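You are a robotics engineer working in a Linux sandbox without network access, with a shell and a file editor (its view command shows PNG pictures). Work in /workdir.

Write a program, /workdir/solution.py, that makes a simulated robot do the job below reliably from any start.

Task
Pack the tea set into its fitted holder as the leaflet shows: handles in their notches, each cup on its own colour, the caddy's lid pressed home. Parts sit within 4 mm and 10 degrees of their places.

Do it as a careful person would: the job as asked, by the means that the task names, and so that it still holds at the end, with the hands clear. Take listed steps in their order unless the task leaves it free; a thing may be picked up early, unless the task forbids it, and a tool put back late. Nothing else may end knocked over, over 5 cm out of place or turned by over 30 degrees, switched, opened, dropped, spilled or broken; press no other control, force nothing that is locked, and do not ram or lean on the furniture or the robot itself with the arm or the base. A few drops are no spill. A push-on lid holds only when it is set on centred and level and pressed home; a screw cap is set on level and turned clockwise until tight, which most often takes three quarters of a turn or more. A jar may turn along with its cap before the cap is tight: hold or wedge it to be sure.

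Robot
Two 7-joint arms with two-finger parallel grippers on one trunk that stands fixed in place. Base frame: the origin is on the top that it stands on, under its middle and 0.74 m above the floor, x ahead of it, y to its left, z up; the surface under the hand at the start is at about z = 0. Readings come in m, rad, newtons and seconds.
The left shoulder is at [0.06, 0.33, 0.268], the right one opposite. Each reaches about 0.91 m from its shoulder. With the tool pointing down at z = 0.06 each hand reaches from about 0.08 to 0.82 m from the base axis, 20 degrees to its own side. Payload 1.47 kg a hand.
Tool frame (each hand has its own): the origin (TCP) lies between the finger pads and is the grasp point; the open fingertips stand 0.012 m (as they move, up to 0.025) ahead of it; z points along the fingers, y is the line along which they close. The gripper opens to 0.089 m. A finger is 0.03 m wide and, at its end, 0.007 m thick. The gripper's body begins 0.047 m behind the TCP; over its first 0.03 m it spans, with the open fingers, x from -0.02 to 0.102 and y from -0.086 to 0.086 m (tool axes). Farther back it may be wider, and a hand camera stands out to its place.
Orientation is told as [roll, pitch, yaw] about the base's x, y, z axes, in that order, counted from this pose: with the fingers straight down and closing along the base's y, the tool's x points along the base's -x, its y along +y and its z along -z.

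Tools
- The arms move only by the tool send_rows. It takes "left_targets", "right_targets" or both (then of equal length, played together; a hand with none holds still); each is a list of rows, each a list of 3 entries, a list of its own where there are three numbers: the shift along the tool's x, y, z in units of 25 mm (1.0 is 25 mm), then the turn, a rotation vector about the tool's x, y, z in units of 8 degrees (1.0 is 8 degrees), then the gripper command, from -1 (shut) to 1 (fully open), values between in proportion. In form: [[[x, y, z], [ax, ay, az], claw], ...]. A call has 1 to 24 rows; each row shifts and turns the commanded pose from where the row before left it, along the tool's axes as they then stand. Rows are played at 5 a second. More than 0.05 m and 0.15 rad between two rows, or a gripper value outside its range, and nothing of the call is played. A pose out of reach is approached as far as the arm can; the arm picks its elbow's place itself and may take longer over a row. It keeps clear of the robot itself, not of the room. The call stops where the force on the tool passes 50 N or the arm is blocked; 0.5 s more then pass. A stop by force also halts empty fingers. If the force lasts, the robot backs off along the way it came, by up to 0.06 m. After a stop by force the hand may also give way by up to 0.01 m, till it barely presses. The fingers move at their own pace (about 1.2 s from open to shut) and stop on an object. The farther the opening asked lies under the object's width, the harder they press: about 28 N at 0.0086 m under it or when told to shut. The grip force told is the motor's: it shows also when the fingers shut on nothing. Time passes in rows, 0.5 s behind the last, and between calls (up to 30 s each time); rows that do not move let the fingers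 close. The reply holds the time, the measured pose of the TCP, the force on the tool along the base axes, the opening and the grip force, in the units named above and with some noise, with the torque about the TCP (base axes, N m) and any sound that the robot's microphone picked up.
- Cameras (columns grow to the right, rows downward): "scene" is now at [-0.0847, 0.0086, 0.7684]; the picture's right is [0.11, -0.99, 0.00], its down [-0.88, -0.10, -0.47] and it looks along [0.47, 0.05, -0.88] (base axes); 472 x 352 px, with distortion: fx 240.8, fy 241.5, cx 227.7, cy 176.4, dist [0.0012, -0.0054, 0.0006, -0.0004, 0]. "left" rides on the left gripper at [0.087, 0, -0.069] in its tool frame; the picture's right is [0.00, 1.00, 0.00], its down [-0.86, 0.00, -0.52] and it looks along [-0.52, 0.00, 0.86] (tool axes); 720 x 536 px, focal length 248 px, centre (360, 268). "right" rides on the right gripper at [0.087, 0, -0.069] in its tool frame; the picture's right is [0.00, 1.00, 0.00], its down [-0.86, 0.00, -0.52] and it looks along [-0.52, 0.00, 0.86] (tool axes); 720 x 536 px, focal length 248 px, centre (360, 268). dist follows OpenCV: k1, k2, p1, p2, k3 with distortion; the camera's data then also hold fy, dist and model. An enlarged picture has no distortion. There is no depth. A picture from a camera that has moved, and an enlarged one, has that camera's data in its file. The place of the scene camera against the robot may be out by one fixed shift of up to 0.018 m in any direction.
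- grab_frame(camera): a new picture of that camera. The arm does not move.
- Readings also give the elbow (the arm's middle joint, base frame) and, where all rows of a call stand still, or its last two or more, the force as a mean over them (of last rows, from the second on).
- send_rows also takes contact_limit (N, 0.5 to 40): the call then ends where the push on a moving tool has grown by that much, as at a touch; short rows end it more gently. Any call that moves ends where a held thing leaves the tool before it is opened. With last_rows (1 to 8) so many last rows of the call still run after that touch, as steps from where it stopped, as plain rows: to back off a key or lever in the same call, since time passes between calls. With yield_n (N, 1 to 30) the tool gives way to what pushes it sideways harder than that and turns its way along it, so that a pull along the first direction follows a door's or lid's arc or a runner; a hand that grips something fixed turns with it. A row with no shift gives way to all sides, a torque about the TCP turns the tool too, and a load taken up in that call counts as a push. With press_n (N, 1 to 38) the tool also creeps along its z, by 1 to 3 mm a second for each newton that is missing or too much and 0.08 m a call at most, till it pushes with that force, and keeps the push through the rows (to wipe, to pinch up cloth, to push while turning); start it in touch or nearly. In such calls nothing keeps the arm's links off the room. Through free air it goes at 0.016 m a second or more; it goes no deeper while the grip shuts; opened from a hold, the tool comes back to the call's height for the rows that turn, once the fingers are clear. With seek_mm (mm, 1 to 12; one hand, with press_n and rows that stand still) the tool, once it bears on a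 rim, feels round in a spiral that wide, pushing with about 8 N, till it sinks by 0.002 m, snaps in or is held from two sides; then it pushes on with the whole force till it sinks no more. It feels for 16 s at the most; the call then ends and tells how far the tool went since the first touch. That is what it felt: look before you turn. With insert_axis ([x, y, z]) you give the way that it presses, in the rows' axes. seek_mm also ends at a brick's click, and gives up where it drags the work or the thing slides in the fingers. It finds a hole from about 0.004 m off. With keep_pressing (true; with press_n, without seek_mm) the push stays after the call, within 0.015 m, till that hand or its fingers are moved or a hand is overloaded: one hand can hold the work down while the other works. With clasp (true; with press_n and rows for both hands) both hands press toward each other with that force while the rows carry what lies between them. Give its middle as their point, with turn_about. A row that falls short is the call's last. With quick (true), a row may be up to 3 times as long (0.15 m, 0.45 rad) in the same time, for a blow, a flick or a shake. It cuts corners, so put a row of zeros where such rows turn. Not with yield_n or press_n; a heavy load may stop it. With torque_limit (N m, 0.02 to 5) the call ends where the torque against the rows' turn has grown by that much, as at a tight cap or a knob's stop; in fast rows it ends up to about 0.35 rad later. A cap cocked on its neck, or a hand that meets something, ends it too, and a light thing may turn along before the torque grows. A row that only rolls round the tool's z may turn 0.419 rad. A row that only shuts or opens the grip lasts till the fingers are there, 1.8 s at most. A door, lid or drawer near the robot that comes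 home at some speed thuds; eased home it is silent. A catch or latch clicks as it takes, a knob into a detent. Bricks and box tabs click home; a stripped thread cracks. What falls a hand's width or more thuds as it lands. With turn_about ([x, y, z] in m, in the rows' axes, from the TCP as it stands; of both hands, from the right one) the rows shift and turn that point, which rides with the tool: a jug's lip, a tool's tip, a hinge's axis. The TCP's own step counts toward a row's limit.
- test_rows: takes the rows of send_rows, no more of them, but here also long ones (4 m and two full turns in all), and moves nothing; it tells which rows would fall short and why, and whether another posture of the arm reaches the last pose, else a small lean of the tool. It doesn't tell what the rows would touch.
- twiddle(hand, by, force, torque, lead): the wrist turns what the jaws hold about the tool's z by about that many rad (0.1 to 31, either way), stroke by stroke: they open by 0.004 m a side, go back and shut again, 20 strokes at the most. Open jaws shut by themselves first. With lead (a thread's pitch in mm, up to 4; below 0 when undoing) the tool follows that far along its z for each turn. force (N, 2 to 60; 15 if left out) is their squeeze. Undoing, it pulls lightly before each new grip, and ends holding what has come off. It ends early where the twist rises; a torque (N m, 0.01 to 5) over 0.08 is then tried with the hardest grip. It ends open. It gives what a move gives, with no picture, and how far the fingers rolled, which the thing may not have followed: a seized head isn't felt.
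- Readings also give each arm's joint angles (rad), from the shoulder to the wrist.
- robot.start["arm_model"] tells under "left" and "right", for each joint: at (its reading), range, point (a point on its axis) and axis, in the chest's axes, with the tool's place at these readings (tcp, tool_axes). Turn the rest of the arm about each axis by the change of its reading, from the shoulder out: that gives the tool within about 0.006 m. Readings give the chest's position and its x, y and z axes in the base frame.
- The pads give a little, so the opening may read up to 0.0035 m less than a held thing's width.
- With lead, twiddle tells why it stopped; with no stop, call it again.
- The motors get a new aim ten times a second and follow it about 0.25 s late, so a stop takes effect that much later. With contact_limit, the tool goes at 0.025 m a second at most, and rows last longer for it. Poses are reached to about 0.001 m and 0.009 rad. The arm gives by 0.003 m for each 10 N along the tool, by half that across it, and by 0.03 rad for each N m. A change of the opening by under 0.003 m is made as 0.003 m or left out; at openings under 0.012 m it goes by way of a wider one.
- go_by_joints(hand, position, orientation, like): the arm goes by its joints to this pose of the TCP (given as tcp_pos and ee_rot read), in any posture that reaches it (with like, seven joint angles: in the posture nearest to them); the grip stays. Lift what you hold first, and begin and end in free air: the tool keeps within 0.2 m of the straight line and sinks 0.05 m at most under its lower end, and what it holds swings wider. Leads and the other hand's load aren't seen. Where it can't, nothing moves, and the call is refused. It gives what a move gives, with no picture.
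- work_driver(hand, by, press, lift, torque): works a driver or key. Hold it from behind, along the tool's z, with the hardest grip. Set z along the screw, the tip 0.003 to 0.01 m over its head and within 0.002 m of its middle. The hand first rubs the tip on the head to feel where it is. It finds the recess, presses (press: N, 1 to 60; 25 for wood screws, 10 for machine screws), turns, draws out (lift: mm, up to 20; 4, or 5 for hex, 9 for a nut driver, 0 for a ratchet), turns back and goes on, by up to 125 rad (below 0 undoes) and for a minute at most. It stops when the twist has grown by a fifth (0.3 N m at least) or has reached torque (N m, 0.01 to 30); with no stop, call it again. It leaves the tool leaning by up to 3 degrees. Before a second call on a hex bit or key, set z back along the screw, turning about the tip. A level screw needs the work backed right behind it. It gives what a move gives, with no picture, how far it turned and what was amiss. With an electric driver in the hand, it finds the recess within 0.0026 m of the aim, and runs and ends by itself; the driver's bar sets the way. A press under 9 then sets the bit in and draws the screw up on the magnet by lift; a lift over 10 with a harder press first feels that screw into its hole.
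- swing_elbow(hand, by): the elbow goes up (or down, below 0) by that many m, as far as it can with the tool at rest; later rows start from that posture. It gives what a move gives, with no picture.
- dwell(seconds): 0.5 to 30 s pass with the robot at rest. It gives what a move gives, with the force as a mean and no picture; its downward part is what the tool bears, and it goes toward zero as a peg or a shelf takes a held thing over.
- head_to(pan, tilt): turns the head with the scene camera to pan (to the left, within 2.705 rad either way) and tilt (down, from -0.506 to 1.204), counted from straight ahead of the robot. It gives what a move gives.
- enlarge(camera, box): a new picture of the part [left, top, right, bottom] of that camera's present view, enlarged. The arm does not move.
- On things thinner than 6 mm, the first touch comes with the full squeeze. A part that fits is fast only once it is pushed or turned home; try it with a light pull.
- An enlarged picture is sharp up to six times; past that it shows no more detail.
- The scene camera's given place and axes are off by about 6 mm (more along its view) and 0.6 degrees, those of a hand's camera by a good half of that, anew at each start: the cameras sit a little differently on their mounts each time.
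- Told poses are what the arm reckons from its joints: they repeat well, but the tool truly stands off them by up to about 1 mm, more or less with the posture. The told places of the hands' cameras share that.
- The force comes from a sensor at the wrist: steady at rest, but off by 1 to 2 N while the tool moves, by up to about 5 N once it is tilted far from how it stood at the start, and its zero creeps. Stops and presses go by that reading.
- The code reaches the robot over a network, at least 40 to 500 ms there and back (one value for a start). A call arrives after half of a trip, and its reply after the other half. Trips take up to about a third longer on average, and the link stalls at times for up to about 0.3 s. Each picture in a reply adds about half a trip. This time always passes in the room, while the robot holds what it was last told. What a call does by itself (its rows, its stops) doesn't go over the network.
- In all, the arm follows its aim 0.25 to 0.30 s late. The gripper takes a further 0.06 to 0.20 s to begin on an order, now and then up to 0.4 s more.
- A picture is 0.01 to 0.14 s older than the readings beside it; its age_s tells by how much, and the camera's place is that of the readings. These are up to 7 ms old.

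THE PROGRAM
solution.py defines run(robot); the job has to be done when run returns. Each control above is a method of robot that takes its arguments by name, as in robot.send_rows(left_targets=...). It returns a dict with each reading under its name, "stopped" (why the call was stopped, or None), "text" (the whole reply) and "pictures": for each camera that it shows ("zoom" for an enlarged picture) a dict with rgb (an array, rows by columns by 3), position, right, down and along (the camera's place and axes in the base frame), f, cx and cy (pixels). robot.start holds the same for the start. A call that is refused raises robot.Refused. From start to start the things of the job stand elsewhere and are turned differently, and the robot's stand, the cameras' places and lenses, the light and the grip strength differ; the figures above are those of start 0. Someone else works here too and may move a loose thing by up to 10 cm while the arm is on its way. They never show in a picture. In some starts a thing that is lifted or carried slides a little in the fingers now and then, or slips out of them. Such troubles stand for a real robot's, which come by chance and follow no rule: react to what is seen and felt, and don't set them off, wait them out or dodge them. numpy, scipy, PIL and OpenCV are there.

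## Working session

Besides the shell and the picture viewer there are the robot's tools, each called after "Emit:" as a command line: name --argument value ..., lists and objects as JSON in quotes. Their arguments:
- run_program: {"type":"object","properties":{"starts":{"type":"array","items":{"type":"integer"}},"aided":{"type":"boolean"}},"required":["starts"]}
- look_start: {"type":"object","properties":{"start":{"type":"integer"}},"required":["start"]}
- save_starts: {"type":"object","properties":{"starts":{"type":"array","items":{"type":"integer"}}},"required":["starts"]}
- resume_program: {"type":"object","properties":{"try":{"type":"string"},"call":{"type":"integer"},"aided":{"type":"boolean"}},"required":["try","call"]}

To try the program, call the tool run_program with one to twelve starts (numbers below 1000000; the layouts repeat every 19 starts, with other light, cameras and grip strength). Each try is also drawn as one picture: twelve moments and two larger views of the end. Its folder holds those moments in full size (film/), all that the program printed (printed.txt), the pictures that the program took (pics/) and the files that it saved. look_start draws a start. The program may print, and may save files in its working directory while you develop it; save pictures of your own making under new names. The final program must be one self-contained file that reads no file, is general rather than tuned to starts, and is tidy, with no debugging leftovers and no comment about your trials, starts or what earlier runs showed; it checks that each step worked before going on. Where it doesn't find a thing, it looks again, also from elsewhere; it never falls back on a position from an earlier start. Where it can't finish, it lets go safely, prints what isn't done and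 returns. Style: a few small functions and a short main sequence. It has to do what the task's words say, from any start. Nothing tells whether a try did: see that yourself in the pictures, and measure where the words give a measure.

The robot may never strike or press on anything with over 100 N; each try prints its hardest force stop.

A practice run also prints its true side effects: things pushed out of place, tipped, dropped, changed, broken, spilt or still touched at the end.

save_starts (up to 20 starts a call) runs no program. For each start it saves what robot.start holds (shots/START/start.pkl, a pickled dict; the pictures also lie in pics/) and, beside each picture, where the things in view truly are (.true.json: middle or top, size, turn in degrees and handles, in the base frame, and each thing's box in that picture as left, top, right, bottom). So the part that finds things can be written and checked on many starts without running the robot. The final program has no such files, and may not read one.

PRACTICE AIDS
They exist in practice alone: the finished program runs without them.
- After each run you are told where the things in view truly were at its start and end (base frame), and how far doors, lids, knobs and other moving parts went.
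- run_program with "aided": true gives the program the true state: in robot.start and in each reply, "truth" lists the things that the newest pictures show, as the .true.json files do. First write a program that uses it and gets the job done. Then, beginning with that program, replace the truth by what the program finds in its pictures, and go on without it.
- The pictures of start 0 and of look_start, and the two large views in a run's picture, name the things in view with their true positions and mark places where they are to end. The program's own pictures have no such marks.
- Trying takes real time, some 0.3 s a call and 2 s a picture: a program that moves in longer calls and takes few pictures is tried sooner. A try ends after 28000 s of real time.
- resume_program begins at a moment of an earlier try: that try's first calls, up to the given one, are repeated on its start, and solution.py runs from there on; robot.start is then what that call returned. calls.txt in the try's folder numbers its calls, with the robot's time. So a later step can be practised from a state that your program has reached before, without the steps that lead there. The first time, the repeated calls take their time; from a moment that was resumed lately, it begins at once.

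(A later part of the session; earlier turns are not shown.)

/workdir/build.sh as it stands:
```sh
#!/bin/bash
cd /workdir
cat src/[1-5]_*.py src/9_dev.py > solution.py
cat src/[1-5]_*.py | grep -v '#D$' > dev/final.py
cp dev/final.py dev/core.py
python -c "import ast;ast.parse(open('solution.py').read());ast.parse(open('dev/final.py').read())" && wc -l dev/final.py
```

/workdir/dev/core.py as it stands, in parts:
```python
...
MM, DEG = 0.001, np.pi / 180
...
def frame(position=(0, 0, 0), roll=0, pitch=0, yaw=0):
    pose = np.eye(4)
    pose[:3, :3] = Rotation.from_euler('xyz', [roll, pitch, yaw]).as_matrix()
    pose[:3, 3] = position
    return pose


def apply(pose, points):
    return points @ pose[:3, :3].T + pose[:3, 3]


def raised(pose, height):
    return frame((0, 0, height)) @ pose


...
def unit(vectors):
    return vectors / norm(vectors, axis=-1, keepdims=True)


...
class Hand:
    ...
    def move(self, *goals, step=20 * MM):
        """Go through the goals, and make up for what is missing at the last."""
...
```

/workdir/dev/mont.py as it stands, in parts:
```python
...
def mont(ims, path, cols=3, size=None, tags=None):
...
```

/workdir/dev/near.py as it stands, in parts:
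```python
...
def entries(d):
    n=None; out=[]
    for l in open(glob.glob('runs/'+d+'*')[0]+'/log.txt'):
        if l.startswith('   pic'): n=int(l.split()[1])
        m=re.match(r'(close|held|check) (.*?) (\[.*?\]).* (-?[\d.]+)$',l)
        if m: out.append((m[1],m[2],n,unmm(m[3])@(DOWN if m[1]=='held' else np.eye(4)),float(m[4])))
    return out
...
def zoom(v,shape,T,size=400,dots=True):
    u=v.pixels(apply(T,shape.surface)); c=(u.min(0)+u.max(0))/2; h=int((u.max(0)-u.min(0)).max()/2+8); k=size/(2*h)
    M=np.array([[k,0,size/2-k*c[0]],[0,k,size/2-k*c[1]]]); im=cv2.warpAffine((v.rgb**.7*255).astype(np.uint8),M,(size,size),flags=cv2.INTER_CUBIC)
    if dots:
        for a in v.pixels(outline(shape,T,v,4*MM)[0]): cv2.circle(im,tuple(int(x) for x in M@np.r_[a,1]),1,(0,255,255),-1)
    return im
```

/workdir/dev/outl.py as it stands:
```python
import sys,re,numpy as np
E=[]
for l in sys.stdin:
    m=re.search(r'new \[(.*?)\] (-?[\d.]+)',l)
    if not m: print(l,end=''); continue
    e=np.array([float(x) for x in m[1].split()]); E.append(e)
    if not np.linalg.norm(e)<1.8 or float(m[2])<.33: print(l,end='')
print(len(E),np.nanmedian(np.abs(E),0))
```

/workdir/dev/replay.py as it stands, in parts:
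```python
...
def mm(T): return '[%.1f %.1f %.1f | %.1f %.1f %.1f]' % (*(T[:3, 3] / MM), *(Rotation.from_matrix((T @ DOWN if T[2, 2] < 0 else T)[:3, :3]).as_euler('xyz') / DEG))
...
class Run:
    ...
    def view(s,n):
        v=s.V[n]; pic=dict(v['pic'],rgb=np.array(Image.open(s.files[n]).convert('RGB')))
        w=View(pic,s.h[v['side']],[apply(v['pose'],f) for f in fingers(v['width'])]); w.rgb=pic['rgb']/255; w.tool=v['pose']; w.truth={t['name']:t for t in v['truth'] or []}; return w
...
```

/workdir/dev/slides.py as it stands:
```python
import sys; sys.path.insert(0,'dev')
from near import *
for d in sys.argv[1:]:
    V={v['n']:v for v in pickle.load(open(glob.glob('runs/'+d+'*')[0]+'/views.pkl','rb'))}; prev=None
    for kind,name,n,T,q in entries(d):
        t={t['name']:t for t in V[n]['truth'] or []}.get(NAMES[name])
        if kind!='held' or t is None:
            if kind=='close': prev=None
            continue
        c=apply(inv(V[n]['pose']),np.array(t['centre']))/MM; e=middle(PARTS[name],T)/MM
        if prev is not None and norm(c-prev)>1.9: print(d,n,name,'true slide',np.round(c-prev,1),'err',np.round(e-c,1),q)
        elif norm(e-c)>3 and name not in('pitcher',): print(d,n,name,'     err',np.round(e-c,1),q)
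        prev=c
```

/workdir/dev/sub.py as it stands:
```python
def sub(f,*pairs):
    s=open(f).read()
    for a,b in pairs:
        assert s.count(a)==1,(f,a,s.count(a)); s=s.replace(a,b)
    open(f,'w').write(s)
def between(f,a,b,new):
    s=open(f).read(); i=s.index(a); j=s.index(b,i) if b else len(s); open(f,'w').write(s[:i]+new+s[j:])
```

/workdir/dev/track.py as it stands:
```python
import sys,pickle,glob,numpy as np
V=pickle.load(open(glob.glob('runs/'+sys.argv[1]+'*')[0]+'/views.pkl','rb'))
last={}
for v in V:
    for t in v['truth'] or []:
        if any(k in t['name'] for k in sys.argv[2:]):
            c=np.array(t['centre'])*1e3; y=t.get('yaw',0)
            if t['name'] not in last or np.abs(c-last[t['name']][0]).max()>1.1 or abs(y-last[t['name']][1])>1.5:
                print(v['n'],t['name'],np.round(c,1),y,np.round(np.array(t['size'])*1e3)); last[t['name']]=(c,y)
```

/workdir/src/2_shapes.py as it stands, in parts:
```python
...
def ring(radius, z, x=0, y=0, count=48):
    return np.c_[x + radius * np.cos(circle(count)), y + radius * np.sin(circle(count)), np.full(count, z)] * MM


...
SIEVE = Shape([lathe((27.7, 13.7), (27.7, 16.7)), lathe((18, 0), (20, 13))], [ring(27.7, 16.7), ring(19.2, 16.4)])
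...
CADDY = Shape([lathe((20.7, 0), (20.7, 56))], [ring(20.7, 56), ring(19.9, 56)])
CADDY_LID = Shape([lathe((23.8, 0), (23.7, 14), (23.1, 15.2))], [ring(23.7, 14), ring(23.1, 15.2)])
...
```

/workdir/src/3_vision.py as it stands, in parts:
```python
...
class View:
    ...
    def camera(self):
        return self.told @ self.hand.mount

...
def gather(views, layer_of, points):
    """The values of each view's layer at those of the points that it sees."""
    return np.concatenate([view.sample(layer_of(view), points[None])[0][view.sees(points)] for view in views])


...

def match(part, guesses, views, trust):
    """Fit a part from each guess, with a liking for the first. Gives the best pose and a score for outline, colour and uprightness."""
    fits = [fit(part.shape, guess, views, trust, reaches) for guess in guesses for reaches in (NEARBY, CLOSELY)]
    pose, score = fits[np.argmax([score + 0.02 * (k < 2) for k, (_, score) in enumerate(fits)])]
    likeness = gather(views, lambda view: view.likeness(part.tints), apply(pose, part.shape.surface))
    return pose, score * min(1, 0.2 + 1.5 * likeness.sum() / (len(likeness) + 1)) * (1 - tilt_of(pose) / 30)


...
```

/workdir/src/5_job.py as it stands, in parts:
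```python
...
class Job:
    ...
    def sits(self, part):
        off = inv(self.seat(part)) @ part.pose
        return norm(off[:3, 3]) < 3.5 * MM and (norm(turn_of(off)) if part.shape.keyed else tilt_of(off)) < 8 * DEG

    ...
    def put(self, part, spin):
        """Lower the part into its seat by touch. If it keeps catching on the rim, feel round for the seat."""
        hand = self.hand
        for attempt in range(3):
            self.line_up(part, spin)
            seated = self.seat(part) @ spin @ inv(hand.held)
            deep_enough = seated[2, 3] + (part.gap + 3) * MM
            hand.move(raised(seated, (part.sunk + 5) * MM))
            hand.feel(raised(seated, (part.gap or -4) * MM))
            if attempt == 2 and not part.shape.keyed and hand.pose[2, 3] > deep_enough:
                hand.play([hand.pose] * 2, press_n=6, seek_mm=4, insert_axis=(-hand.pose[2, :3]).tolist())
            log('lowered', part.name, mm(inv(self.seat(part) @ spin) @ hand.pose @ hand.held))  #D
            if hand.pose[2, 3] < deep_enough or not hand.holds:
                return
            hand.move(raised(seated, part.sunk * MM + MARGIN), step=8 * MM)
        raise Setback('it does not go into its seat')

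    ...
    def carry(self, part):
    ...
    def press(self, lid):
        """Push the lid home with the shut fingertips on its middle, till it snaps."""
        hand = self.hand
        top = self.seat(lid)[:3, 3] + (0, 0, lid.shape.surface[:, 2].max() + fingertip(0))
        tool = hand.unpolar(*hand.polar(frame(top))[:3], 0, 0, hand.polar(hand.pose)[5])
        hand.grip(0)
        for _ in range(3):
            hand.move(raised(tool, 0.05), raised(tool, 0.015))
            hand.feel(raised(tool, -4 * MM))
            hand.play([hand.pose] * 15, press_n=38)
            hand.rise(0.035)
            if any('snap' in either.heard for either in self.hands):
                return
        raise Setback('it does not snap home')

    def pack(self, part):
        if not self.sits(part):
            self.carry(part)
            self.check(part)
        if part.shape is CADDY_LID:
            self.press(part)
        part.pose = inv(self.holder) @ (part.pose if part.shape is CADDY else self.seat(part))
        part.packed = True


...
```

Emit:
run_program --starts '[48,49,50,52]' --aided true

```text
start 48: the program ran to its end; ended at 1560 s after 700 calls; force stops 0; side effects: none; picture: runs/019_start48/film.png
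truly, at the start (base frame, m): clay teapot middle [0.425, 0.151, 0.032], turned 110.0 degrees; deep infuser middle [0.261, 0.339, 0.022], turned 51.0 degrees; clay teapot lid middle [0.239, 0.171, 0.02], turned 24.0 degrees; white pitcher middle [0.438, 0.277, 0.035], turned -32.0 degrees; shallow sieve middle [0.174, 0.297, 0.009], turned 129.0 degrees; small white cup middle [0.354, -0.345, 0.024], turned -177.0 degrees; small green cup middle [0.402, -0.445, 0.024], turned 171.0 degrees; small blue cup middle [0.301, -0.427, 0.024], turned 126.0 degrees; small yellow cup middle [0.461, -0.211, 0.024], turned -141.0 degrees; red tea caddy middle [0.445, -0.28, 0.034], turned -90.0 degrees; bamboo tongs middle [0.495, 0.014, 0.014], turned 83.0 degrees; gold caddy lid middle [0.292, -0.274, 0.014], turned -53.0 degrees; tea set leaflet middle [0.624, -0.015, 0.133], turned -90.0 degrees; fitted tea holder middle [0.32, -0.07, 0.02], turned -90.0 degrees; tea board middle [0.35, -0.07, 0.003], turned -90.0 degrees
truly, at the end (base frame, m): clay teapot middle [0.376, 0.016, 0.046], turned -90.0 degrees; deep infuser middle [0.375, 0.017, 0.058], turned -96.0 degrees; clay teapot lid middle [0.375, 0.017, 0.082], turned 40.0 degrees; white pitcher middle [0.378, -0.091, 0.049], turned -89.0 degrees; shallow sieve middle [0.377, -0.085, 0.073], turned 120.0 degrees; small white cup middle [0.301, 0.03, 0.038], turned -127.0 degrees; small green cup middle [0.303, -0.035, 0.038], turned -53.0 degrees; small blue cup middle [0.303, -0.098, 0.038], turned -138.0 degrees; small yellow cup middle [0.306, -0.162, 0.038], turned 173.0 degrees; red tea caddy middle [0.379, -0.167, 0.048], turned 81.0 degrees; bamboo tongs middle [0.256, -0.067, 0.036], turned -88.0 degrees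; gold caddy lid middle [0.378, -0.167, 0.072], turned 20.0 degrees
truly, parts that move: television wall switch turns from -8 (shut) to 8 (open) degrees: 8 at the start, 8 to 8 on the way, 8 at the end
teapot: it is not where it was
sieve: the arm fell short
caddy: stopped in row 5 (right hand): the held thing left the tool; the commanded pose is now the measured one
caddy: it has to be stood up first
caddy lid: it does not snap home
caddy lid: it does not snap home
caddy lid: it does not snap home
caddy lid: it does not snap home
caddy lid: it does not snap home
caddy lid: it does not snap home
caddy lid: it does not snap home
caddy lid: it does not snap home
Not packed: caddy lid

start 49: the program ran to its end; ended at 897 s after 439 calls; force stops 0; side effects: none; picture: runs/019_start49/film.png
truly, at the start (base frame, m): clay teapot middle [0.425, 0.301, 0.032], turned 110.0 degrees; deep infuser middle [0.486, 0.462, 0.024], turned 139.0 degrees; clay teapot lid middle [0.372, 0.471, 0.02], turned -48.0 degrees; white pitcher middle [0.287, 0.305, 0.035], turned -144.0 degrees; shallow sieve middle [0.188, 0.355, 0.013], turned -178.0 degrees; small white cup middle [0.187, -0.116, 0.022], turned -52.0 degrees; small green cup middle [0.377, -0.23, 0.024], turned -98.0 degrees; small blue cup middle [0.249, -0.268, 0.024], turned 37.0 degrees; small yellow cup middle [0.35, -0.13, 0.024], turned -90.0 degrees; red tea caddy middle [0.466, -0.108, 0.034], turned -172.0 degrees; bamboo tongs middle [0.446, 0.131, 0.014], turned -82.0 degrees; gold caddy lid middle [0.454, -0.277, 0.014], turned 3.0 degrees; fitted tea holder middle [0.32, 0.08, 0.02], turned -90.0 degrees; tea board middle [0.35, 0.08, 0.003], turned -90.0 degrees; tea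 set leaflet middle [0.626, 0.066, 0.133], turned -90.0 degrees
truly, at the end (base frame, m): clay teapot middle [0.368, 0.163, 0.046], turned -88.0 degrees; deep infuser middle [0.368, 0.163, 0.058], turned 84.0 degrees; clay teapot lid middle [0.368, 0.163, 0.082], turned -81.0 degrees; white pitcher middle [0.369, 0.055, 0.049], turned -90.0 degrees; shallow sieve middle [0.369, 0.059, 0.073], turned 120.0 degrees; small white cup middle [0.294, 0.177, 0.038], turned -20.0 degrees; small green cup middle [0.294, 0.113, 0.038], turned -22.0 degrees; small blue cup middle [0.294, 0.049, 0.038], turned 38.0 degrees; small yellow cup middle [0.294, -0.015, 0.038], turned 29.0 degrees; red tea caddy middle [0.368, -0.021, 0.048], turned -156.0 degrees; bamboo tongs middle [0.247, 0.081, 0.036], turned -90.0 degrees; gold caddy lid middle [0.368, -0.021, 0.072], turned 37.0 degrees
truly, parts that move: television wall switch turns from -8 (shut) to 8 (open) degrees: 8 at the start, 8 to 8 on the way, 8 at the end
infuser: it does not go into its seat
infuser: it does not go into its seat
The tea set is packed.

start 50: the program ran to its end; ended at 640 s after 304 calls; force stops 0; side effects: none; picture: runs/019_start50/film.png
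truly, at the start (base frame, m): clay teapot middle [0.425, 0.301, 0.032], turned 110.0 degrees; deep infuser middle [0.39, 0.439, 0.024], turned -68.0 degrees; clay teapot lid middle [0.309, 0.487, 0.018], turned -146.0 degrees; white pitcher middle [0.26, 0.315, 0.035], turned -101.0 degrees; shallow sieve middle [0.166, 0.451, 0.009], turned -158.0 degrees; small white cup middle [0.333, -0.319, 0.024], turned -146.0 degrees; small green cup middle [0.206, -0.107, 0.024], turned -76.0 degrees; small blue cup middle [0.257, -0.196, 0.024], turned 93.0 degrees; small yellow cup middle [0.362, -0.1, 0.024], turned -75.0 degrees; red tea caddy middle [0.479, -0.119, 0.034], turned -54.0 degrees; bamboo tongs middle [0.452, -0.001, 0.014], turned 106.0 degrees; gold caddy lid middle [0.493, -0.205, 0.014], turned 83.0 degrees; fitted tea holder middle [0.32, 0.08, 0.02], turned -90.0 degrees; tea board middle [0.35, 0.08, 0.003], turned -90.0 degrees; tea set leaflet middle [0.628, 0.075, 0.133], turned -91.0 degrees
truly, at the end (base frame, m): clay teapot middle [0.368, 0.161, 0.046], turned -90.0 degrees; deep infuser middle [0.368, 0.162, 0.058], turned -132.0 degrees; clay teapot lid middle [0.368, 0.162, 0.082], turned 95.0 degrees; white pitcher middle [0.368, 0.053, 0.049], turned -90.0 degrees; shallow sieve middle [0.368, 0.058, 0.073], turned 48.0 degrees; small white cup middle [0.295, 0.177, 0.038], turned -129.0 degrees; small green cup middle [0.294, 0.113, 0.038], turned -77.0 degrees; small blue cup middle [0.295, 0.047, 0.038], turned 120.0 degrees; small yellow cup middle [0.295, -0.015, 0.038], turned -14.0 degrees; red tea caddy middle [0.369, -0.022, 0.048], turned -24.0 degrees; bamboo tongs middle [0.247, 0.08, 0.036], turned -90.0 degrees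; gold caddy lid middle [0.369, -0.022, 0.072], turned 128.0 degrees
The tea set is packed.

start 52: the program ran to its end; ended at 608 s after 313 calls; force stops 0; side effects: none; picture: runs/019_start52/film.png
truly, at the start (base frame, m): clay teapot middle [0.425, 0.201, 0.032], turned 110.0 degrees; deep infuser middle [0.35, 0.301, 0.024], turned -180.0 degrees; clay teapot lid middle [0.428, 0.378, 0.02], turned 29.0 degrees; white pitcher middle [0.233, 0.221, 0.035], turned 119.0 degrees; shallow sieve middle [0.307, 0.367, 0.015], turned -176.0 degrees; small white cup middle [0.427, -0.417, 0.024], turned -53.0 degrees; small green cup middle [0.329, -0.32, 0.024], turned -28.0 degrees; small blue cup middle [0.288, -0.396, 0.024], turned -62.0 degrees; small yellow cup middle [0.327, -0.211, 0.024], turned -108.0 degrees; red tea caddy middle [0.434, -0.201, 0.034], turned 154.0 degrees; bamboo tongs middle [0.465, -0.02, 0.014], turned -90.0 degrees; gold caddy lid middle [0.255, -0.26, 0.014], turned 87.0 degrees; tea set leaflet middle [0.633, 0.062, 0.133], turned -90.0 degrees; fitted tea holder middle [0.32, -0.02, 0.02], turned -90.0 degrees; tea board middle [0.35, -0.02, 0.003], turned -90.0 degrees
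truly, at the end (base frame, m): clay teapot middle [0.368, 0.061, 0.046], turned -90.0 degrees; deep infuser middle [0.368, 0.062, 0.058], turned 152.0 degrees; clay teapot lid middle [0.368, 0.062, 0.082], turned -46.0 degrees; white pitcher middle [0.368, -0.047, 0.049], turned -90.0 degrees; shallow sieve middle [0.368, -0.041, 0.073], turned 147.0 degrees; small white cup middle [0.294, 0.077, 0.038], turned -68.0 degrees; small green cup middle [0.294, 0.012, 0.038], turned 59.0 degrees; small blue cup middle [0.295, -0.052, 0.038], turned -27.0 degrees; small yellow cup middle [0.295, -0.116, 0.038], turned 148.0 degrees; red tea caddy middle [0.368, -0.123, 0.048], turned -131.0 degrees; bamboo tongs middle [0.248, -0.019, 0.036], turned -90.0 degrees; gold caddy lid middle [0.368, -0.123, 0.072], turned 69.0 degrees
green cup: the grip missed it
The tea set is packed.
```

```bash
cd /workdir && for s in 48 49 50 52; do tail -1 runs/019_start$s/log.txt; grep leaflet runs/019_start$s/log.txt; done; grep -n "heard" runs/019_start48/log.txt | sed 's/.*heard/heard/' | cut -c1-100 | sort | uniq -c; ./H 019_start48 | grep -A40 "plan caddy r" | grep -v "refit\|found [^c]" | head -42; python dev/track.py 019_start48 caddy holder
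```

```text
cpu 221.490304465 peak MB 331
leaflet [532.0 -5.7 -0.0 | 0.0 -0.0 -0.1] 0.4897605957153565
cpu 145.449900414 peak MB 330
leaflet [535.8 75.2 -0.0 | 0.0 0.0 -0.4] 0.5101296606142659
cpu 90.009826089 peak MB 334
leaflet [537.7 82.1 0.0 | 0.0 0.0 -0.5] 0.5852738939192852
cpu 97.025564795 peak MB 334
leaflet [541.6 69.9 -0.0 | 0.0 0.0 -0.2] 0.5985613709819109
276:plan caddy right (0, 210, 0) (0, -30, 0) 0.01 0.00 tries 1
279:close caddy [444.0 -280.1 6.2 | -0.0 0.5 -0.0] moved [0.7 -2.6 0.3 | -0.5 -0.3 -0.0] 0.68
285:held caddy [-0.0 0.1 54.3 | -0.7 0.5 -150.1] slid [0.7 -0.6 -0.5 | 0.5 0.2 -0.0] 0.67
289:SETBACK caddy stopped in row 5 (right hand): the held thing left the tool; the commanded pose is now the measured one
303:found caddy [350.7 -243.1 27.5 | 88.9 -20.5 -153.3] 0.30
304:plan caddy right (75, 105, 10) (75, 105, 10) 3.16 3.20 tries 1
308:close caddy [351.0 -242.6 28.6 | 87.6 -20.5 -153.3] moved [0.1 1.2 -0.3 | 1.3 0.0 -0.0] 0.57
314:held caddy [-32.8 -0.2 29.5 | -72.3 14.2 95.4] slid [0.6 -2.4 -0.3 | -2.0 -1.4 0.0] 0.26
316:stand up [431.7 -296.3 75.7 | 0.0 60.0 154.5] part [440.0 -300.0 32.6 | 12.7 2.5 49.6]
321:SETBACK caddy it has to be stood up first
362:found caddy [436.3 -295.4 6.0 | -0.2 -1.0 0.0] 0.58
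363:found caddy lid [291.4 -273.5 6.4 | 0.2 0.7 -0.0] 0.64
385:found caddy [435.5 -296.5 6.0 | 0.1 -0.1 0.0] 0.51
386:plan caddy right (0, 195, 0) (0, -30, 0) 0.00 0.00 tries 1
389:close caddy [435.4 -297.1 6.2 | -0.1 1.3 0.0] moved [-0.2 -0.6 0.3 | -0.1 1.4 -0.0] 0.32
395:held caddy [-0.2 0.5 56.3 | -0.4 -2.2 -165.3] slid [0.1 -0.7 -1.9 | 0.7 -2.1 -0.0] 0.37
398:held caddy [1.0 0.4 55.7 | -0.6 -3.0 -165.3] slid [1.2 0.4 0.6 | 0.3 -0.8 0.0] 0.38
400:hover [318.3 -70.2 34.6 | 0.0 0.0 0.7] off [1.1 0.2 -0.3 | 0.3 -0.4 -0.2]
403:lowered caddy [0.5 -0.7 -1.2 | -0.1 -0.1 0.3]
407:check caddy [-1.9 1.4 0.0 | -0.0 -0.0 0.0] 0.32
412:plan caddy lid right (0, 165, 0) (0, 240, 0) 0.54 0.00 tries 1
415:close caddy lid [291.7 -273.9 6.4 | -0.6 -1.2 -0.0] moved [0.3 -0.4 -0.0 | -0.7 -1.9 0.0] 0.73
421:held caddy lid [0.3 0.4 28.9 | -0.0 0.6 165.0] slid [0.5 -0.2 -0.5 | 0.2 0.7 0.0] 0.61
424:held caddy lid [0.3 0.5 29.0 | -0.0 0.6 165.0] slid [-0.0 -0.1 -0.0 | 0.0 0.0 -0.0] 0.62
426:hover [318.4 -70.3 34.6 | 0.0 0.0 0.7] off [0.4 -0.2 0.0 | 0.0 0.1 0.2]
429:lowered caddy lid [0.5 -0.5 1.8 | -0.2 0.0 0.2]
433:check caddy lid [-1.4 -1.6 0.0 | -0.0 0.0 -0.0] 0.46
447:SETBACK caddy lid it does not snap home
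460:found caddy lid [367.5 -170.9 66.3 | 1.7 -1.8 -0.0] 0.72
474:SETBACK caddy lid it does not snap home
534:found caddy lid [369.5 -170.2 65.7 | 1.0 -0.2 0.0] 0.74
548:SETBACK caddy lid it does not snap home
561:found caddy lid [371.4 -169.2 65.3 | 0.5 0.9 0.0] 0.74
575:SETBACK caddy lid it does not snap home
588:found caddy lid [373.3 -168.6 65.1 | 1.2 0.4 0.0] 0.76
602:SETBACK caddy lid it does not snap home
661:found caddy lid [375.4 -168.3 65.0 | 0.6 0.4 0.0] 0.76
675:SETBACK caddy lid it does not snap home
6 red tea caddy [ 445. -280.   34.] -90.0 [42. 42. 56.]
6 gold caddy lid [ 292. -274.   14.] -53.0 [49. 49. 15.]
6 fitted tea holder [320. -70.  20.] -90.0 [280. 190.  28.]
216 red tea caddy [ 445. -281.   49.] -90.0 [42. 42. 56.]
225 red tea caddy [ 364. -268.   27.] 25.0 [42. 42. 56.]
239 red tea caddy [ 364. -268.   42.] 26.0 [42. 42. 56.]
252 red tea caddy [ 436. -297.   34.] 29.0 [42. 42. 56.]
303 red tea caddy [ 436. -297.   49.] 29.0 [42. 42. 56.]
305 red tea caddy [ 369. -171.   85.] 75.0 [42. 42. 56.]
310 red tea caddy [ 368. -172.   48.] 75.0 [42. 42. 56.]
323 gold caddy lid [ 292. -273.   29.] -53.0 [49. 49. 15.]
325 gold caddy lid [ 369. -170.  106.] 22.0 [49. 49. 15.]
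330 gold caddy lid [ 369. -171.   77.] 20.0 [49. 49. 15.]
349 red tea caddy [ 368. -172.   48.] 77.0 [42. 42. 56.]
349 gold caddy lid [ 368. -172.   72.] 21.0 [49. 49. 15.]
372 red tea caddy [ 370. -171.   48.] 78.0 [42. 42. 56.]
372 gold caddy lid [ 370. -171.   72.] 21.0 [49. 49. 15.]
372 fitted tea holder [322. -69.  20.] -90.0 [280. 190.  28.]
434 red tea caddy [ 372. -170.   48.] 80.0 [42. 42. 56.]
434 gold caddy lid [ 372. -170.   72.] 21.0 [49. 49. 15.]
457 red tea caddy [ 375. -169.   48.] 81.0 [42. 42. 56.]
457 gold caddy lid [ 374. -169.   72.] 21.0 [49. 49. 15.]
457 fitted tea holder [324. -68.  20.] -89.0 [280. 190.  28.]
480 gold caddy lid [ 376. -169.   72.] 20.0 [49. 49. 15.]
480 fitted tea holder [326. -67.  20.] -89.0 [280. 190.  28.]
542 red tea caddy [ 377. -168.   48.] 81.0 [42. 42. 56.]
565 fitted tea holder [328. -66.  20.] -89.0 [280. 190.  28.]
586 gold caddy lid [ 378. -167.   72.] 20.0 [49. 49. 15.]
630 red tea caddy [ 379. -167.   48.] 81.0 [42. 42. 56.]
```

```bash
cd /workdir && cat dev/mont.py; sed -n 285,290p runs/019_start48/log.txt | cut -c1-200; python - <<'EOF'
import sys; sys.path.insert(0,'dev')
from replay import *
from near import zoom
from mont import mont
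R=Run('019_start48'); ims=[];tags=[]
for n in R.V:
    if 205<n<312:
        v=R.view(n); t=v.truth.get('red tea caddy')
        if t and n in (211,225,227,229,234,239,252,254,256,292,294,296,298,303,305,310,216):
            print(n,t)  if n in(225,252) else 0
            ims.append(zoom(v,CADDY,frame(np.array(t['centre'])-(0,0,.028)),230,False)); tags.append(n)
mont(ims,'view/a.png',5,None,tags)
EOF
```

```text
import pickle, sys
from PIL import Image, ImageDraw
def mont(ims, path, cols=3, size=None, tags=None):
    ims=[Image.fromarray(i) if not isinstance(i,Image.Image) else i for i in ims]
    w,h=size or (max(i.size[0] for i in ims), max(i.size[1] for i in ims))
    W=Image.new('RGB',(w*cols,h*((len(ims)+cols-1)//cols)))
    for k,i in enumerate(ims):
        if size:
            s=min(w/i.size[0],h/i.size[1]); i=i.resize((int(i.size[0]*s),int(i.size[1]*s)),Image.LANCZOS)
        else: i=i.copy()
        if tags: ImageDraw.Draw(i).text((4,4),str(tags[k]),fill=(0,255,255))
        W.paste(i,((k%cols)*w,(k//cols)*h))
    W.save(path)
held caddy [-0.0 0.1 54.3 | -0.7 0.5 -150.1] slid [0.7 -0.6 -0.5 | 0.5 0.2 -0.0] 0.67
   rows right 13 {} [426.5 -246.2 123.7 | 0.3 -0.1 -141.5] off [-34.9 87.6 -11.7 | 0.5 -0.4 21.7] w 20.8 [ 0.5 -0.1 -0.1] stopped in row 5 (right hand): the held thing left the tool; the commanded pos
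   rows right 2 {} [426.6 -246.1 123.6 | 0.2 -0.1 -141.6] off [0.1 -0.0 0.1 | 0.1 -0.0 0.1] w 0.0 [ 0.3 -0.1 -0.1] None 493.5 
   rows right 6 {} [426.4 -245.9 173.5 | 0.2 0.0 -141.5] off [-0.0 -0.3 0.1 | -0.0 0.1 -0.1] w 0.0 [ 0.3 -0.1  0. ] None 495.4 
SETBACK caddy stopped in row 5 (right hand): the held thing left the tool; the commanded pose is now the measured one
   rows right 1 {} [426.6 -246.1 200.3 | 0.2 0.0 -141.6] off [0.0 0.3 -0.3 | -0.2 0.0 0.1] w 0.0 [0.5 0.  0.1] None 496.4 
225 {'name': 'red tea caddy', 'centre': [0.364, -0.268, 0.027], 'size': [0.042, 0.042, 0.056], 'yaw': 25.0, 'tilt': 90, 'foot_top_z': [-0.002, 0.056]}
252 {'name': 'red tea caddy', 'centre': [0.436, -0.297, 0.034], 'size': [0.042, 0.042, 0.056], 'yaw': 29.0, 'tilt': 180, 'foot_top_z': [0.006, 0.062]}
```

View /workdir/view/a.png

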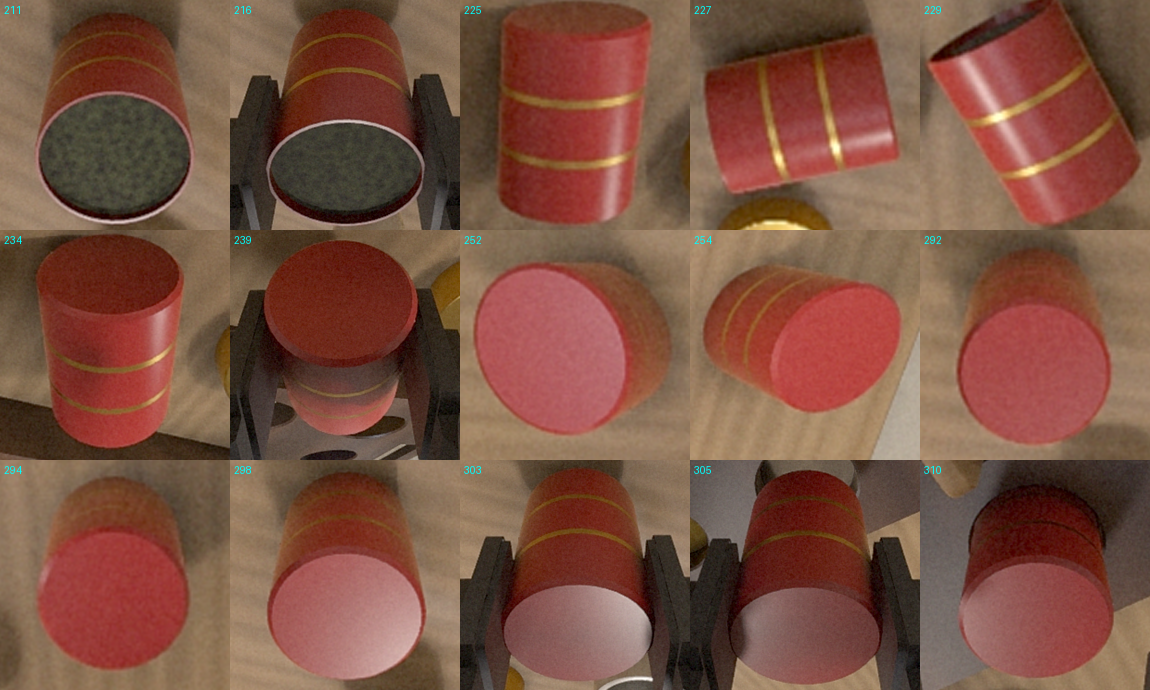

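```bash
cd /workdir && ./H 019_start49 | grep -A62 "plan infuser" | grep -v "refit\|found [^i]" | head -50; python dev/track.py 019_start49 infuser holder "clay teapot"| grep -v lid
```

```text
123:plan infuser left (0, 180, 0) (0, 120, 0) 0.01 0.00 tries 1
126:close infuser [485.7 462.1 6.0 | -0.0 0.1 0.0] moved [0.6 -1.2 -0.3 | -0.6 -0.2 0.0] 0.61
132:held infuser [-0.3 0.1 52.1 | -0.4 -0.1 -179.9] slid [-0.1 -0.3 -0.0 | 0.6 0.2 0.0] 0.59
135:held infuser [-0.2 0.2 48.0 | -0.1 -0.1 -179.9] slid [0.0 -0.1 4.1 | -0.3 -0.0 -0.0] 0.61
137:hover [319.8 80.5 34.0 | 0.0 -0.0 0.1] off [-0.8 -0.1 6.2 | -0.2 -0.2 0.0]
140:held infuser [-0.2 0.2 48.0 | -0.2 -0.1 -179.9] slid [-0.0 0.0 0.0 | 0.1 0.1 0.0] 0.61
142:hover [319.7 80.6 33.9 | 0.0 -0.0 0.1] off [0.3 -0.1 -0.5 | -0.1 -0.1 0.0]
145:lowered infuser [0.2 0.8 7.2 | 0.0 -0.1 0.0]
149:held infuser [-0.2 0.2 48.0 | -0.2 -0.1 -179.9] slid [-0.0 0.0 -0.0 | 0.1 -0.0 0.0] 0.60
151:hover [319.6 80.5 33.9 | 0.0 -0.0 0.1] off [0.5 0.6 -0.3 | 0.2 -0.1 0.0]
154:lowered infuser [0.2 -0.2 7.5 | 0.0 -0.2 0.0]
158:held infuser [-0.2 0.2 48.0 | -0.2 -0.1 -179.9] slid [0.0 0.0 0.0 | -0.0 -0.0 0.0] 0.60
160:hover [319.6 80.4 33.9 | 0.0 -0.0 0.1] off [0.1 0.3 0.0 | 0.2 -0.1 0.0]
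164:lowered infuser [-4.2 -0.6 7.5 | 0.1 -0.2 -2.4]
168:stand up [420.2 340.2 76.1 | 0.0 0.0 -178.4] part [420.0 340.0 28.1 | 0.2 -0.1 1.5]
173:SETBACK infuser it does not go into its seat
194:found infuser [420.0 340.1 6.3 | 0.1 0.9 -0.1] 0.69
195:plan infuser left (0, 180, 0) (0, 120, 0) 0.00 0.00 tries 1
198:close infuser [420.3 339.8 6.2 | 0.2 0.7 -0.1] moved [0.3 -0.3 -0.1 | 0.1 -0.3 -0.0] 0.61
204:held infuser [-0.2 0.0 51.4 | -0.5 0.1 -179.9] slid [0.1 -0.6 -0.2 | 0.5 -0.0 0.0] 0.57
207:held infuser [-0.1 0.1 45.5 | -0.4 0.4 -179.9] slid [0.1 0.0 5.9 | -0.1 0.2 -0.0] 0.60
209:hover [319.6 81.1 33.9 | 0.0 -0.0 0.2] off [0.5 0.3 6.9 | 0.1 -0.1 0.1]
212:held infuser [-0.1 0.0 45.5 | -0.5 0.4 -179.9] slid [-0.0 0.0 0.0 | 0.1 0.1 -0.0] 0.61
214:hover [319.4 81.1 34.0 | 0.0 -0.0 0.2] off [0.1 -0.3 0.0 | 0.1 -0.1 0.1]
217:lowered infuser [0.5 0.7 9.9 | -0.2 0.1 0.0]
221:held infuser [-0.1 0.1 45.5 | -0.4 0.4 -179.9] slid [0.0 -0.0 -0.0 | -0.1 -0.0 0.0] 0.62
223:hover [319.5 81.0 33.8 | 0.0 -0.0 0.2] off [0.4 0.7 0.4 | 0.3 -0.0 0.1]
226:lowered infuser [0.6 0.8 10.2 | -0.3 -0.4 0.2]
230:held infuser [-0.1 0.1 45.5 | -0.4 0.4 -179.9] slid [-0.0 -0.0 -0.0 | 0.0 0.0 0.0] 0.61
232:hover [319.5 81.3 34.0 | 0.0 -0.0 0.2] off [0.1 0.6 0.3 | 0.6 -0.0 0.1]
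236:lowered infuser [0.8 0.8 9.3 | -0.1 -0.3 -1.2]
239:stand up [420.1 340.1 73.6 | 0.0 0.0 -178.4] part [420.0 340.0 28.2 | 0.4 0.4 1.5]
244:SETBACK infuser it does not go into its seat
289:found infuser [421.0 340.5 6.3 | 0.1 -0.1 0.0] 0.65
314:found infuser [420.7 340.2 6.3 | 0.1 0.8 -0.0] 0.69
315:plan infuser left (-15, 180, 0) (-15, 120, 0) 0.50 0.50 tries 1
318:close infuser [420.9 340.0 6.3 | 0.2 0.8 -0.0] moved [0.2 -0.2 -0.0 | 0.1 0.0 -0.0] 0.57
324:held infuser [9.0 0.5 50.0 | 0.3 -15.6 180.0] slid [0.1 -0.1 -0.2 | -0.1 -0.6 0.0] 0.63
327:held infuser [9.1 0.6 49.9 | 0.5 -15.7 180.0] slid [0.1 -0.1 0.1 | -0.1 -0.1 -0.0] 0.56
329:hover [319.9 81.1 34.2 | 0.0 -0.0 0.2] off [-0.1 0.7 1.7 | -0.1 -0.2 0.2]
332:lowered infuser [0.4 -0.2 5.1 | 0.1 -0.2 0.3]
336:check infuser [0.1 -0.1 0.0 | 0.0 0.0 0.0] 0.65
337:plan sieve left (-45, 180, 0) (-45, 120, 0) 3.19 1.50 tries 1
340:close sieve [188.8 355.2 4.8 | 0.4 -15.3 -0.1] moved [-0.4 -0.1 -0.3 | 1.4 0.9 -0.0] 0.56
346:held sieve [10.6 0.4 28.6 | 0.7 -44.6 179.8] slid [-0.1 -0.0 0.1 | -0.4 0.5 -0.0] 0.54
351:held sieve [14.9 0.7 22.9 | 0.8 -43.9 179.8] slid [7.1 -0.3 1.1 | -0.1 0.7 0.0] 0.64
353:hover [319.8 81.2 34.4 | 0.0 -0.0 0.2] off [7.2 0.1 0.5 | 0.4 0.8 -0.2]
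356:held sieve [10.2 0.4 28.0 | 0.8 -44.2 179.8] slid [-6.9 0.3 -0.4 | 0.0 -0.4 -0.0] 0.62
358:hover [320.1 81.0 34.3 | 0.0 -0.0 0.2] off [-6.9 0.1 0.3 | -0.3 -0.5 -0.2]
361:held sieve [14.9 0.4 23.0 | 0.8 -44.0 179.8] slid [6.9 -0.1 0.3 | -0.0 0.2 0.0] 0.64
6 clay teapot [425. 301.  32.] 110.0 [104.  57.  52.]
6 deep infuser [486. 462.  24.] 139.0 [49. 47. 35.]
13 fitted tea holder [320.  80.  20.] -90.0 [280. 190.  28.]
62 clay teapot [425. 301.  47.] 110.0 [104.  57.  52.]
65 clay teapot [369. 161.  82.] -90.0 [104.  57.  52.]
70 clay teapot [368. 161.  46.] -90.0 [104.  57.  52.]
101 deep infuser [486. 462.  39.] 145.0 [49. 47. 35.]
103 deep infuser [367. 163. 117.] 84.0 [49. 47. 35.]
105 deep infuser [368. 162. 110.] 84.0 [49. 47. 35.]
132 clay teapot [367. 163.  46.] -88.0 [104.  57.  52.]
132 deep infuser [421. 340.  24.] 146.0 [49. 47. 35.]
145 deep infuser [421. 339.  38.] 143.0 [49. 47. 35.]
147 deep infuser [368. 162. 118.] 84.0 [49. 47. 35.]
149 deep infuser [367. 162. 111.] 84.0 [49. 47. 35.]
179 deep infuser [422. 340.  24.] 145.0 [49. 47. 35.]
226 deep infuser [422. 340.  38.] 145.0 [49. 47. 35.]
228 deep infuser [368. 163. 113.] 85.0 [49. 47. 35.]
233 deep infuser [368. 162.  58.] 84.0 [49. 47. 35.]
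```

```bash
cd /workdir && ./L 019_start48 "plan sieve" 10 170;  ./H 019_start48 | grep "plan sieve"; python dev/track.py 019_start52 green;  ./H 019_start52 | grep -B3 -A3 "SETBACK"
```

```text
176:plan sieve left (-15, 165, 0) (-15, 120, 0) 4.83 0.50 tries 1
177-   rows left 16 [176.7 297.5 92.8 | 1.0 -14.7 164.9] off [-1.4 0.1 0.4 | 0.0 -0.2 -0.2] w 67.6 [-0.4  0.1 -0.3] 339.1 
178-   pic 136 left
179-close sieve [173.8 297.3 0.4 | -0.5 0.9 -0.0] moved [0.1 0.6 -0.5 | 0.6 1.1 0.0] 0.45
180-   rows left 2 [178.8 297.0 76.5 | 0.7 -15.8 164.5] off [0.2 -0.2 0.6 | 0.1 -0.0 0.3] w 67.6 [-0.3  0.   0.1] 340.7 
181-   rows left 12 c5 [178.8 296.5 31.5 | 0.9 -15.8 165.0] off [0.4 -0.2 0.6 | -0.3 -0.0 -0.2] w 67.6 [-0.3  0.1  0.1] 344.4 
182-   rows left 2 [179.1 296.5 32.0 | 0.8 -15.8 165.1] off [0.1 -0.1 -0.6 | 0.1 0.0 -0.1] w 53.3 [-0.6  0.5  0.2] 346.1 
183-   rows left 3 [178.8 296.3 46.9 | 0.8 -15.8 165.1] off [-0.2 0.3 0.2 | 0.0 0.0 0.0] w 53.3 [-0.6  0.4 -0.2] 347.4 
184-   pic 141 left
185-held sieve [3.6 0.4 32.1 | 3.5 -15.2 164.8] slid [0.0 -0.2 -0.3 | 0.3 -0.6 -0.0] 0.51
186-   rows left 33 [366.0 32.6 146.4 | 0.3 -15.3 131.7] off [0.1 -0.8 -0.5 | 0.3 0.4 -0.3] w 53.3 [-0.3  0.  -0.4] 353.7 
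176:plan sieve left (-15, 165, 0) (-15, 120, 0) 4.83 0.50 tries 1
217:plan sieve left (0, 165, 0) (0, 120, 0) 0.75 0.00 tries 1
6 small green cup [ 329. -320.   24.] -28.0 [41. 39. 36.]
226 small green cup [ 398. -250.   24.] -30.0 [41. 39. 36.]
239 small green cup [ 398. -249.   40.] -30.0 [41. 39. 36.]
241 small green cup [295.  13.  73.] 60.0 [41. 39. 36.]
246 small green cup [294.  12.  38.] 59.0 [41. 39. 36.]
270:check white cup [-0.6 -0.5 0.0 | -0.0 -0.0 -0.0] 0.81
276:plan green cup right (0, 195, 0) (0, 0, 0) 0.00 0.54 tries 1
279:close green cup [329.2 -319.3 6.0 | -0.1 -0.2 0.0] moved [0.1 0.1 -0.0 | -0.2 0.1 0.0] 0.53
284:SETBACK green cup the grip missed it
300:found green cup [398.5 -248.8 6.1 | -0.1 -0.9 -0.0] 0.78
301:plan green cup right (0, 180, 0) (0, 0, 0) 0.00 0.54 tries 1
304:close green cup [398.3 -248.9 6.0 | -0.0 -0.2 -0.0] moved [-0.2 -0.2 -0.1 | 0.1 0.6 0.0] 0.54
```

```bash
cd /workdir && sed -n 186,200p runs/019_start48/log.txt | cut -c1-170; python dev/slides.py 019_start48 019_start49 019_start50 019_start52
```

```text
   rows left 33 {} [366.0 32.6 146.4 | 0.3 -15.3 131.7] off [0.1 -0.8 -0.5 | 0.3 0.4 -0.3] w 53.3 [-0.3  0.  -0.4] None 353.7 
   rows left 33 {} [374.7 -63.2 148.6 | 0.4 -15.3 123.2] off [-29.9 -19.0 -8.8 | -0.6 0.3 -2.9] w 53.3 [-0.5  0.4 -0.2] None 355.6 
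   rows left 3 {} [375.8 -64.0 148.4 | 0.4 -15.3 123.2] off [-28.7 -19.6 -9.0 | -0.6 0.3 -2.9] w 53.3 [-0.3  0.  -0.3] None 356.6 
   rows left 3 {} [376.7 -64.1 148.2 | 0.4 -15.3 123.2] off [-28.1 -20.3 -8.9 | -0.6 0.3 -2.9] w 53.3 [-0.5  0.  -0.4] None 357.5 
   rows left 2 {} [376.7 -64.1 148.1 | 0.4 -15.3 123.2] off [0.0 -0.0 0.1 | 0.0 0.0 -0.0] w 53.3 [-0.3  0.  -0.6] None 358.6 
stand up [387.1 442.9 60.8 | 0.0 -20.0 -161.0] part [380.0 440.0 29.4 | 1.7 4.2 33.7]
   rows left 36 {} [451.9 314.8 84.1 | 0.7 -18.6 176.1] off [-1.0 -0.1 3.7 | -0.6 -0.0 -0.0] w 53.3 [-0.2  0.  -0.1] None 364.7 
   rows left 36 {} [385.3 442.5 57.1 | 0.4 -19.8 -160.9] off [-0.4 -0.2 4.1 | -0.4 0.2 -0.1] w 53.3 [-0.5  0.2 -0.3] None 367.8 
   rows left 2 {} [386.8 442.5 61.1 | 0.2 -20.2 -161.3] off [-0.5 0.3 -0.2 | -0.1 -0.2 0.2] w 53.3 [-0.6 -0.1 -0.2] None 369.0 
   rows left 9 {'contact_limit': 5} [387.0 442.7 32.7 | 0.2 -20.2 -161.3] off [-1.1 -0.1 -3.7 | -0.0 0.0 0.0] w 53.3 [-0.8  0.1  0.3] stopped in row 9 (left hand): the fo
   rows left 2 {} [387.0 442.8 32.7 | 0.2 -20.2 -161.3] off [0.0 -0.1 -0.0 | 0.0 0.0 0.0] w 63.5 [-0.3  0.4  0. ] None 373.1 
   rows left 5 {} [386.8 442.5 82.9 | 0.2 -20.1 -161.3] off [-0.3 0.2 -0.1 | 0.0 0.1 0.0] w 63.5 [-0.4  0.   0.1] None 374.9 
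SETBACK sieve the arm fell short
   rows left 4 {} [386.5 442.3 200.3 | -0.3 0.2 -161.1] off [-0.3 0.1 -0.3 | 0.3 0.2 -0.2] w 63.5 [-0.4  0.2  0.1] None 376.4 
   rows left 9 {} [320.4 480.6 329.5 | 0.1 -0.3 179.8] off [0.4 -0.6 0.5 | -0.1 -0.3 0.2] w 88.3 [-0.2  0.2 -0.2] None 379.3 
019_start48 618 green cup true slide [-1.3  1.2  4.1] err [ 0.1 -0.6 -0.1] 0.43
019_start48 666 yellow cup true slide [0.  0.2 4.6] err [-1.1  0.4 -0.5] 0.62
019_start49 103 infuser true slide [-0.4  0.2 -3.6] err [ 0.2  0.1 -0.2] 0.61
019_start49 147 infuser true slide [ 0.1 -0.2 -6. ] err [-0.4  0.1  0.1] 0.6
019_start49 246 sieve      err [ 2.4  0.2 -5.5] 0.64
019_start49 250 sieve      err [ 2.4 -0.4 -5.6] 0.64
```

```bash
cd /workdir && python - <<'EOF'
import sys; sys.path.insert(0,'dev')
from replay import *
from near import zoom,entries
from mont import mont
R=Run('019_start49'); ims=[];tags=[]
for kind,name,n,T,q in entries('019_start49'):
    if name=='sieve' and kind=='held':
        v=R.view(n); ims.append(zoom(v,SIEVE,v.tool@T,330)); tags.append((n,q)); print(n,mm(T),q)
mont(ims[:4],'view/a.png',4,None,tags)
EOF
./H 019_start49 | grep -A22 "plan sieve" | grep "lowered\|check"
```

```text
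242 [10.6 0.4 28.6 | 0.7 -44.6 179.8] 0.54
246 [14.9 0.7 22.9 | 0.8 -43.9 179.8] 0.64
248 [10.2 0.4 28.0 | 0.8 -44.2 179.8] 0.62
250 [14.9 0.4 23.0 | 0.8 -44.0 179.8] 0.64
252 [10.2 0.4 28.0 | 0.8 -44.2 179.8] 0.62
371:lowered sieve [-0.1 -0.2 2.5 | -0.3 0.3 -0.1]
375:check sieve [0.5 -0.9 -0.0 | -0.0 -0.0 0.0] 0.55
```

View /workdir/view/a.png

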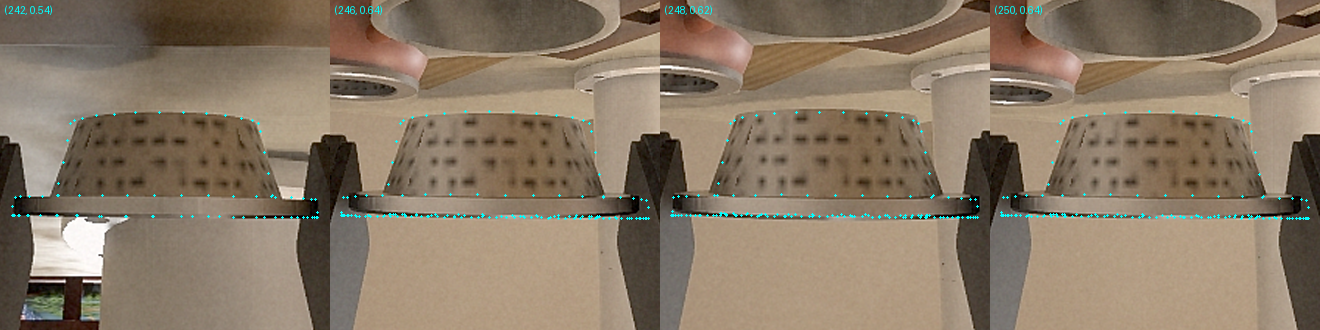

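```bash
cd /workdir && python - <<'EOF'
import sys; sys.path.insert(0,'dev')
from sub import *
sub('src/3_vision.py',
("score + 0.02 * (k < 2)","score + 0.04 * (k < 2)"),
('''    pose, score = fits[np.argmax([score + 0.04 * (k < 2) for k, (_, score) in enumerate(fits)])]
''','''    pose, score = fits[np.argmax([score + 0.04 * (k < 2) for k, (_, score) in enumerate(fits)])]
    if part.shape is CADDY:
        pose = tea_on_top(pose, views)
'''),
('''def match(part, guesses, views, trust):''','''def tea_on_top(pose, views):
    """The caddy's outline is the same both ways up, so its ends are told apart by colour: the bottom is red."""
    def red_on_top(trial):
        top = apply(trial, ring(10, 56))
        facing = [view for view in views if unit(view.camera[:3, 3] - top[0]) @ trial[:3, 2] > 0.2]
        return gather(facing, lambda view: view.tint - view.hand.board_tint, top).sum(0) @ (1, -1, 0) if facing else 0

    return min(pose, pose @ frame((0, 0, 56 * MM), roll=np.pi), key=red_on_top)


def match(part, guesses, views, trust):'''))
sub('src/5_job.py',
("deep_enough = seated[2, 3] + (part.gap + 3) * MM","deep_enough = seated[2, 3] + (part.sunk / 2 if part.gap else 3) * MM"),
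("        if not self.sits(part):\n            self.carry(part)","        if part.shape is CADDY_LID or not self.sits(part):\n            self.carry(part)"),
("        for _ in range(3):\n            hand.move(raised(tool, 0.05)","        for _ in range(2):\n            hand.move(raised(tool, 0.05)"))
EOF
./build.sh; (python dev/t_match.py 019_start48 019_start50 > /tmp/m1.txt & python dev/t_match.py 019_start49 019_start52 > /tmp/m2.txt; wait); cat /tmp/m1.txt /tmp/m2.txt | python dev/outl.py
```

```text
1040 dev/final.py
48 53 close teapot start [70.2 26.1 -0.2] old [69.8 25.1  0.3] 0.02 new [69.9 25.3  0.2] 0.02 tilt 3  0.3s
48 234 close caddy start [-25.4  50.8   2.2] old [-25.2  50.6   2.7] 0.57 new [-23.7  50.9   2.7] 0.04 tilt 84  0.1s
48 239   held caddy start [-23.4  51.4   3.2] old [-1.3  0.9 -0.5] 0.26 new [-16.8  34.6  -6.7] 0.14 tilt 99  0.2s
48 298 close caddy start [-0.4  0.5 -0.1] old [ 0.  -0.1  0.2] 0.32 new [ 0.1 -0.1  0.3] 0.28 tilt 178  0.1s
48 594   held white cup start [-1.9  0.3  1.8] old [-1.7 -0.4 -1.1] 0.52 new [-1.7 -0.4 -1.1] 0.52 tilt 0  0.1s
49 246   held sieve start [-0.8  1.5  1.1] old [ 2.5 -4.9  2.2] 0.64 new [ 2.5 -4.8  2.2] 0.66 tilt 1  0.2s
49 248   held sieve start [-0.4  1.5  1.1] old [-0.2  1.4  2. ] 0.62 new [-0.3  1.4  2. ] 0.62 tilt 1  0.2s
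49 250   held sieve start [-0.4  1.4  1.3] old [ 3.2 -4.7  2.4] 0.64 new [-0.4  1.2  2.1] 0.62 tilt 0  0.2s
49 252   held sieve start [-1.1  1.4  1.2] old [-1.   1.3  2. ] 0.62 new [-1.   1.3  2. ] 0.62 tilt 0  0.2s
49 294   held caddy start [0.8 2.  0.6] old [1.4 1.  0.4] 0.64 new [1.5 1.  0.4] 0.63 tilt 1  0.2s
49 312   held caddy lid start [2.3 0.3 0.4] old [ 2.2 -0.2  0.3] 0.28 new [ 2.3 -0.2  0.4] 0.28 tilt 2  0.1s
49 314   held caddy lid start [1.3 1.4 0.5] old [1.6 1.  0.5] 0.54 new [1.6 1.  0.5] 0.54 tilt 0  0.1s
176 [0.4 0.4 0.3]
```

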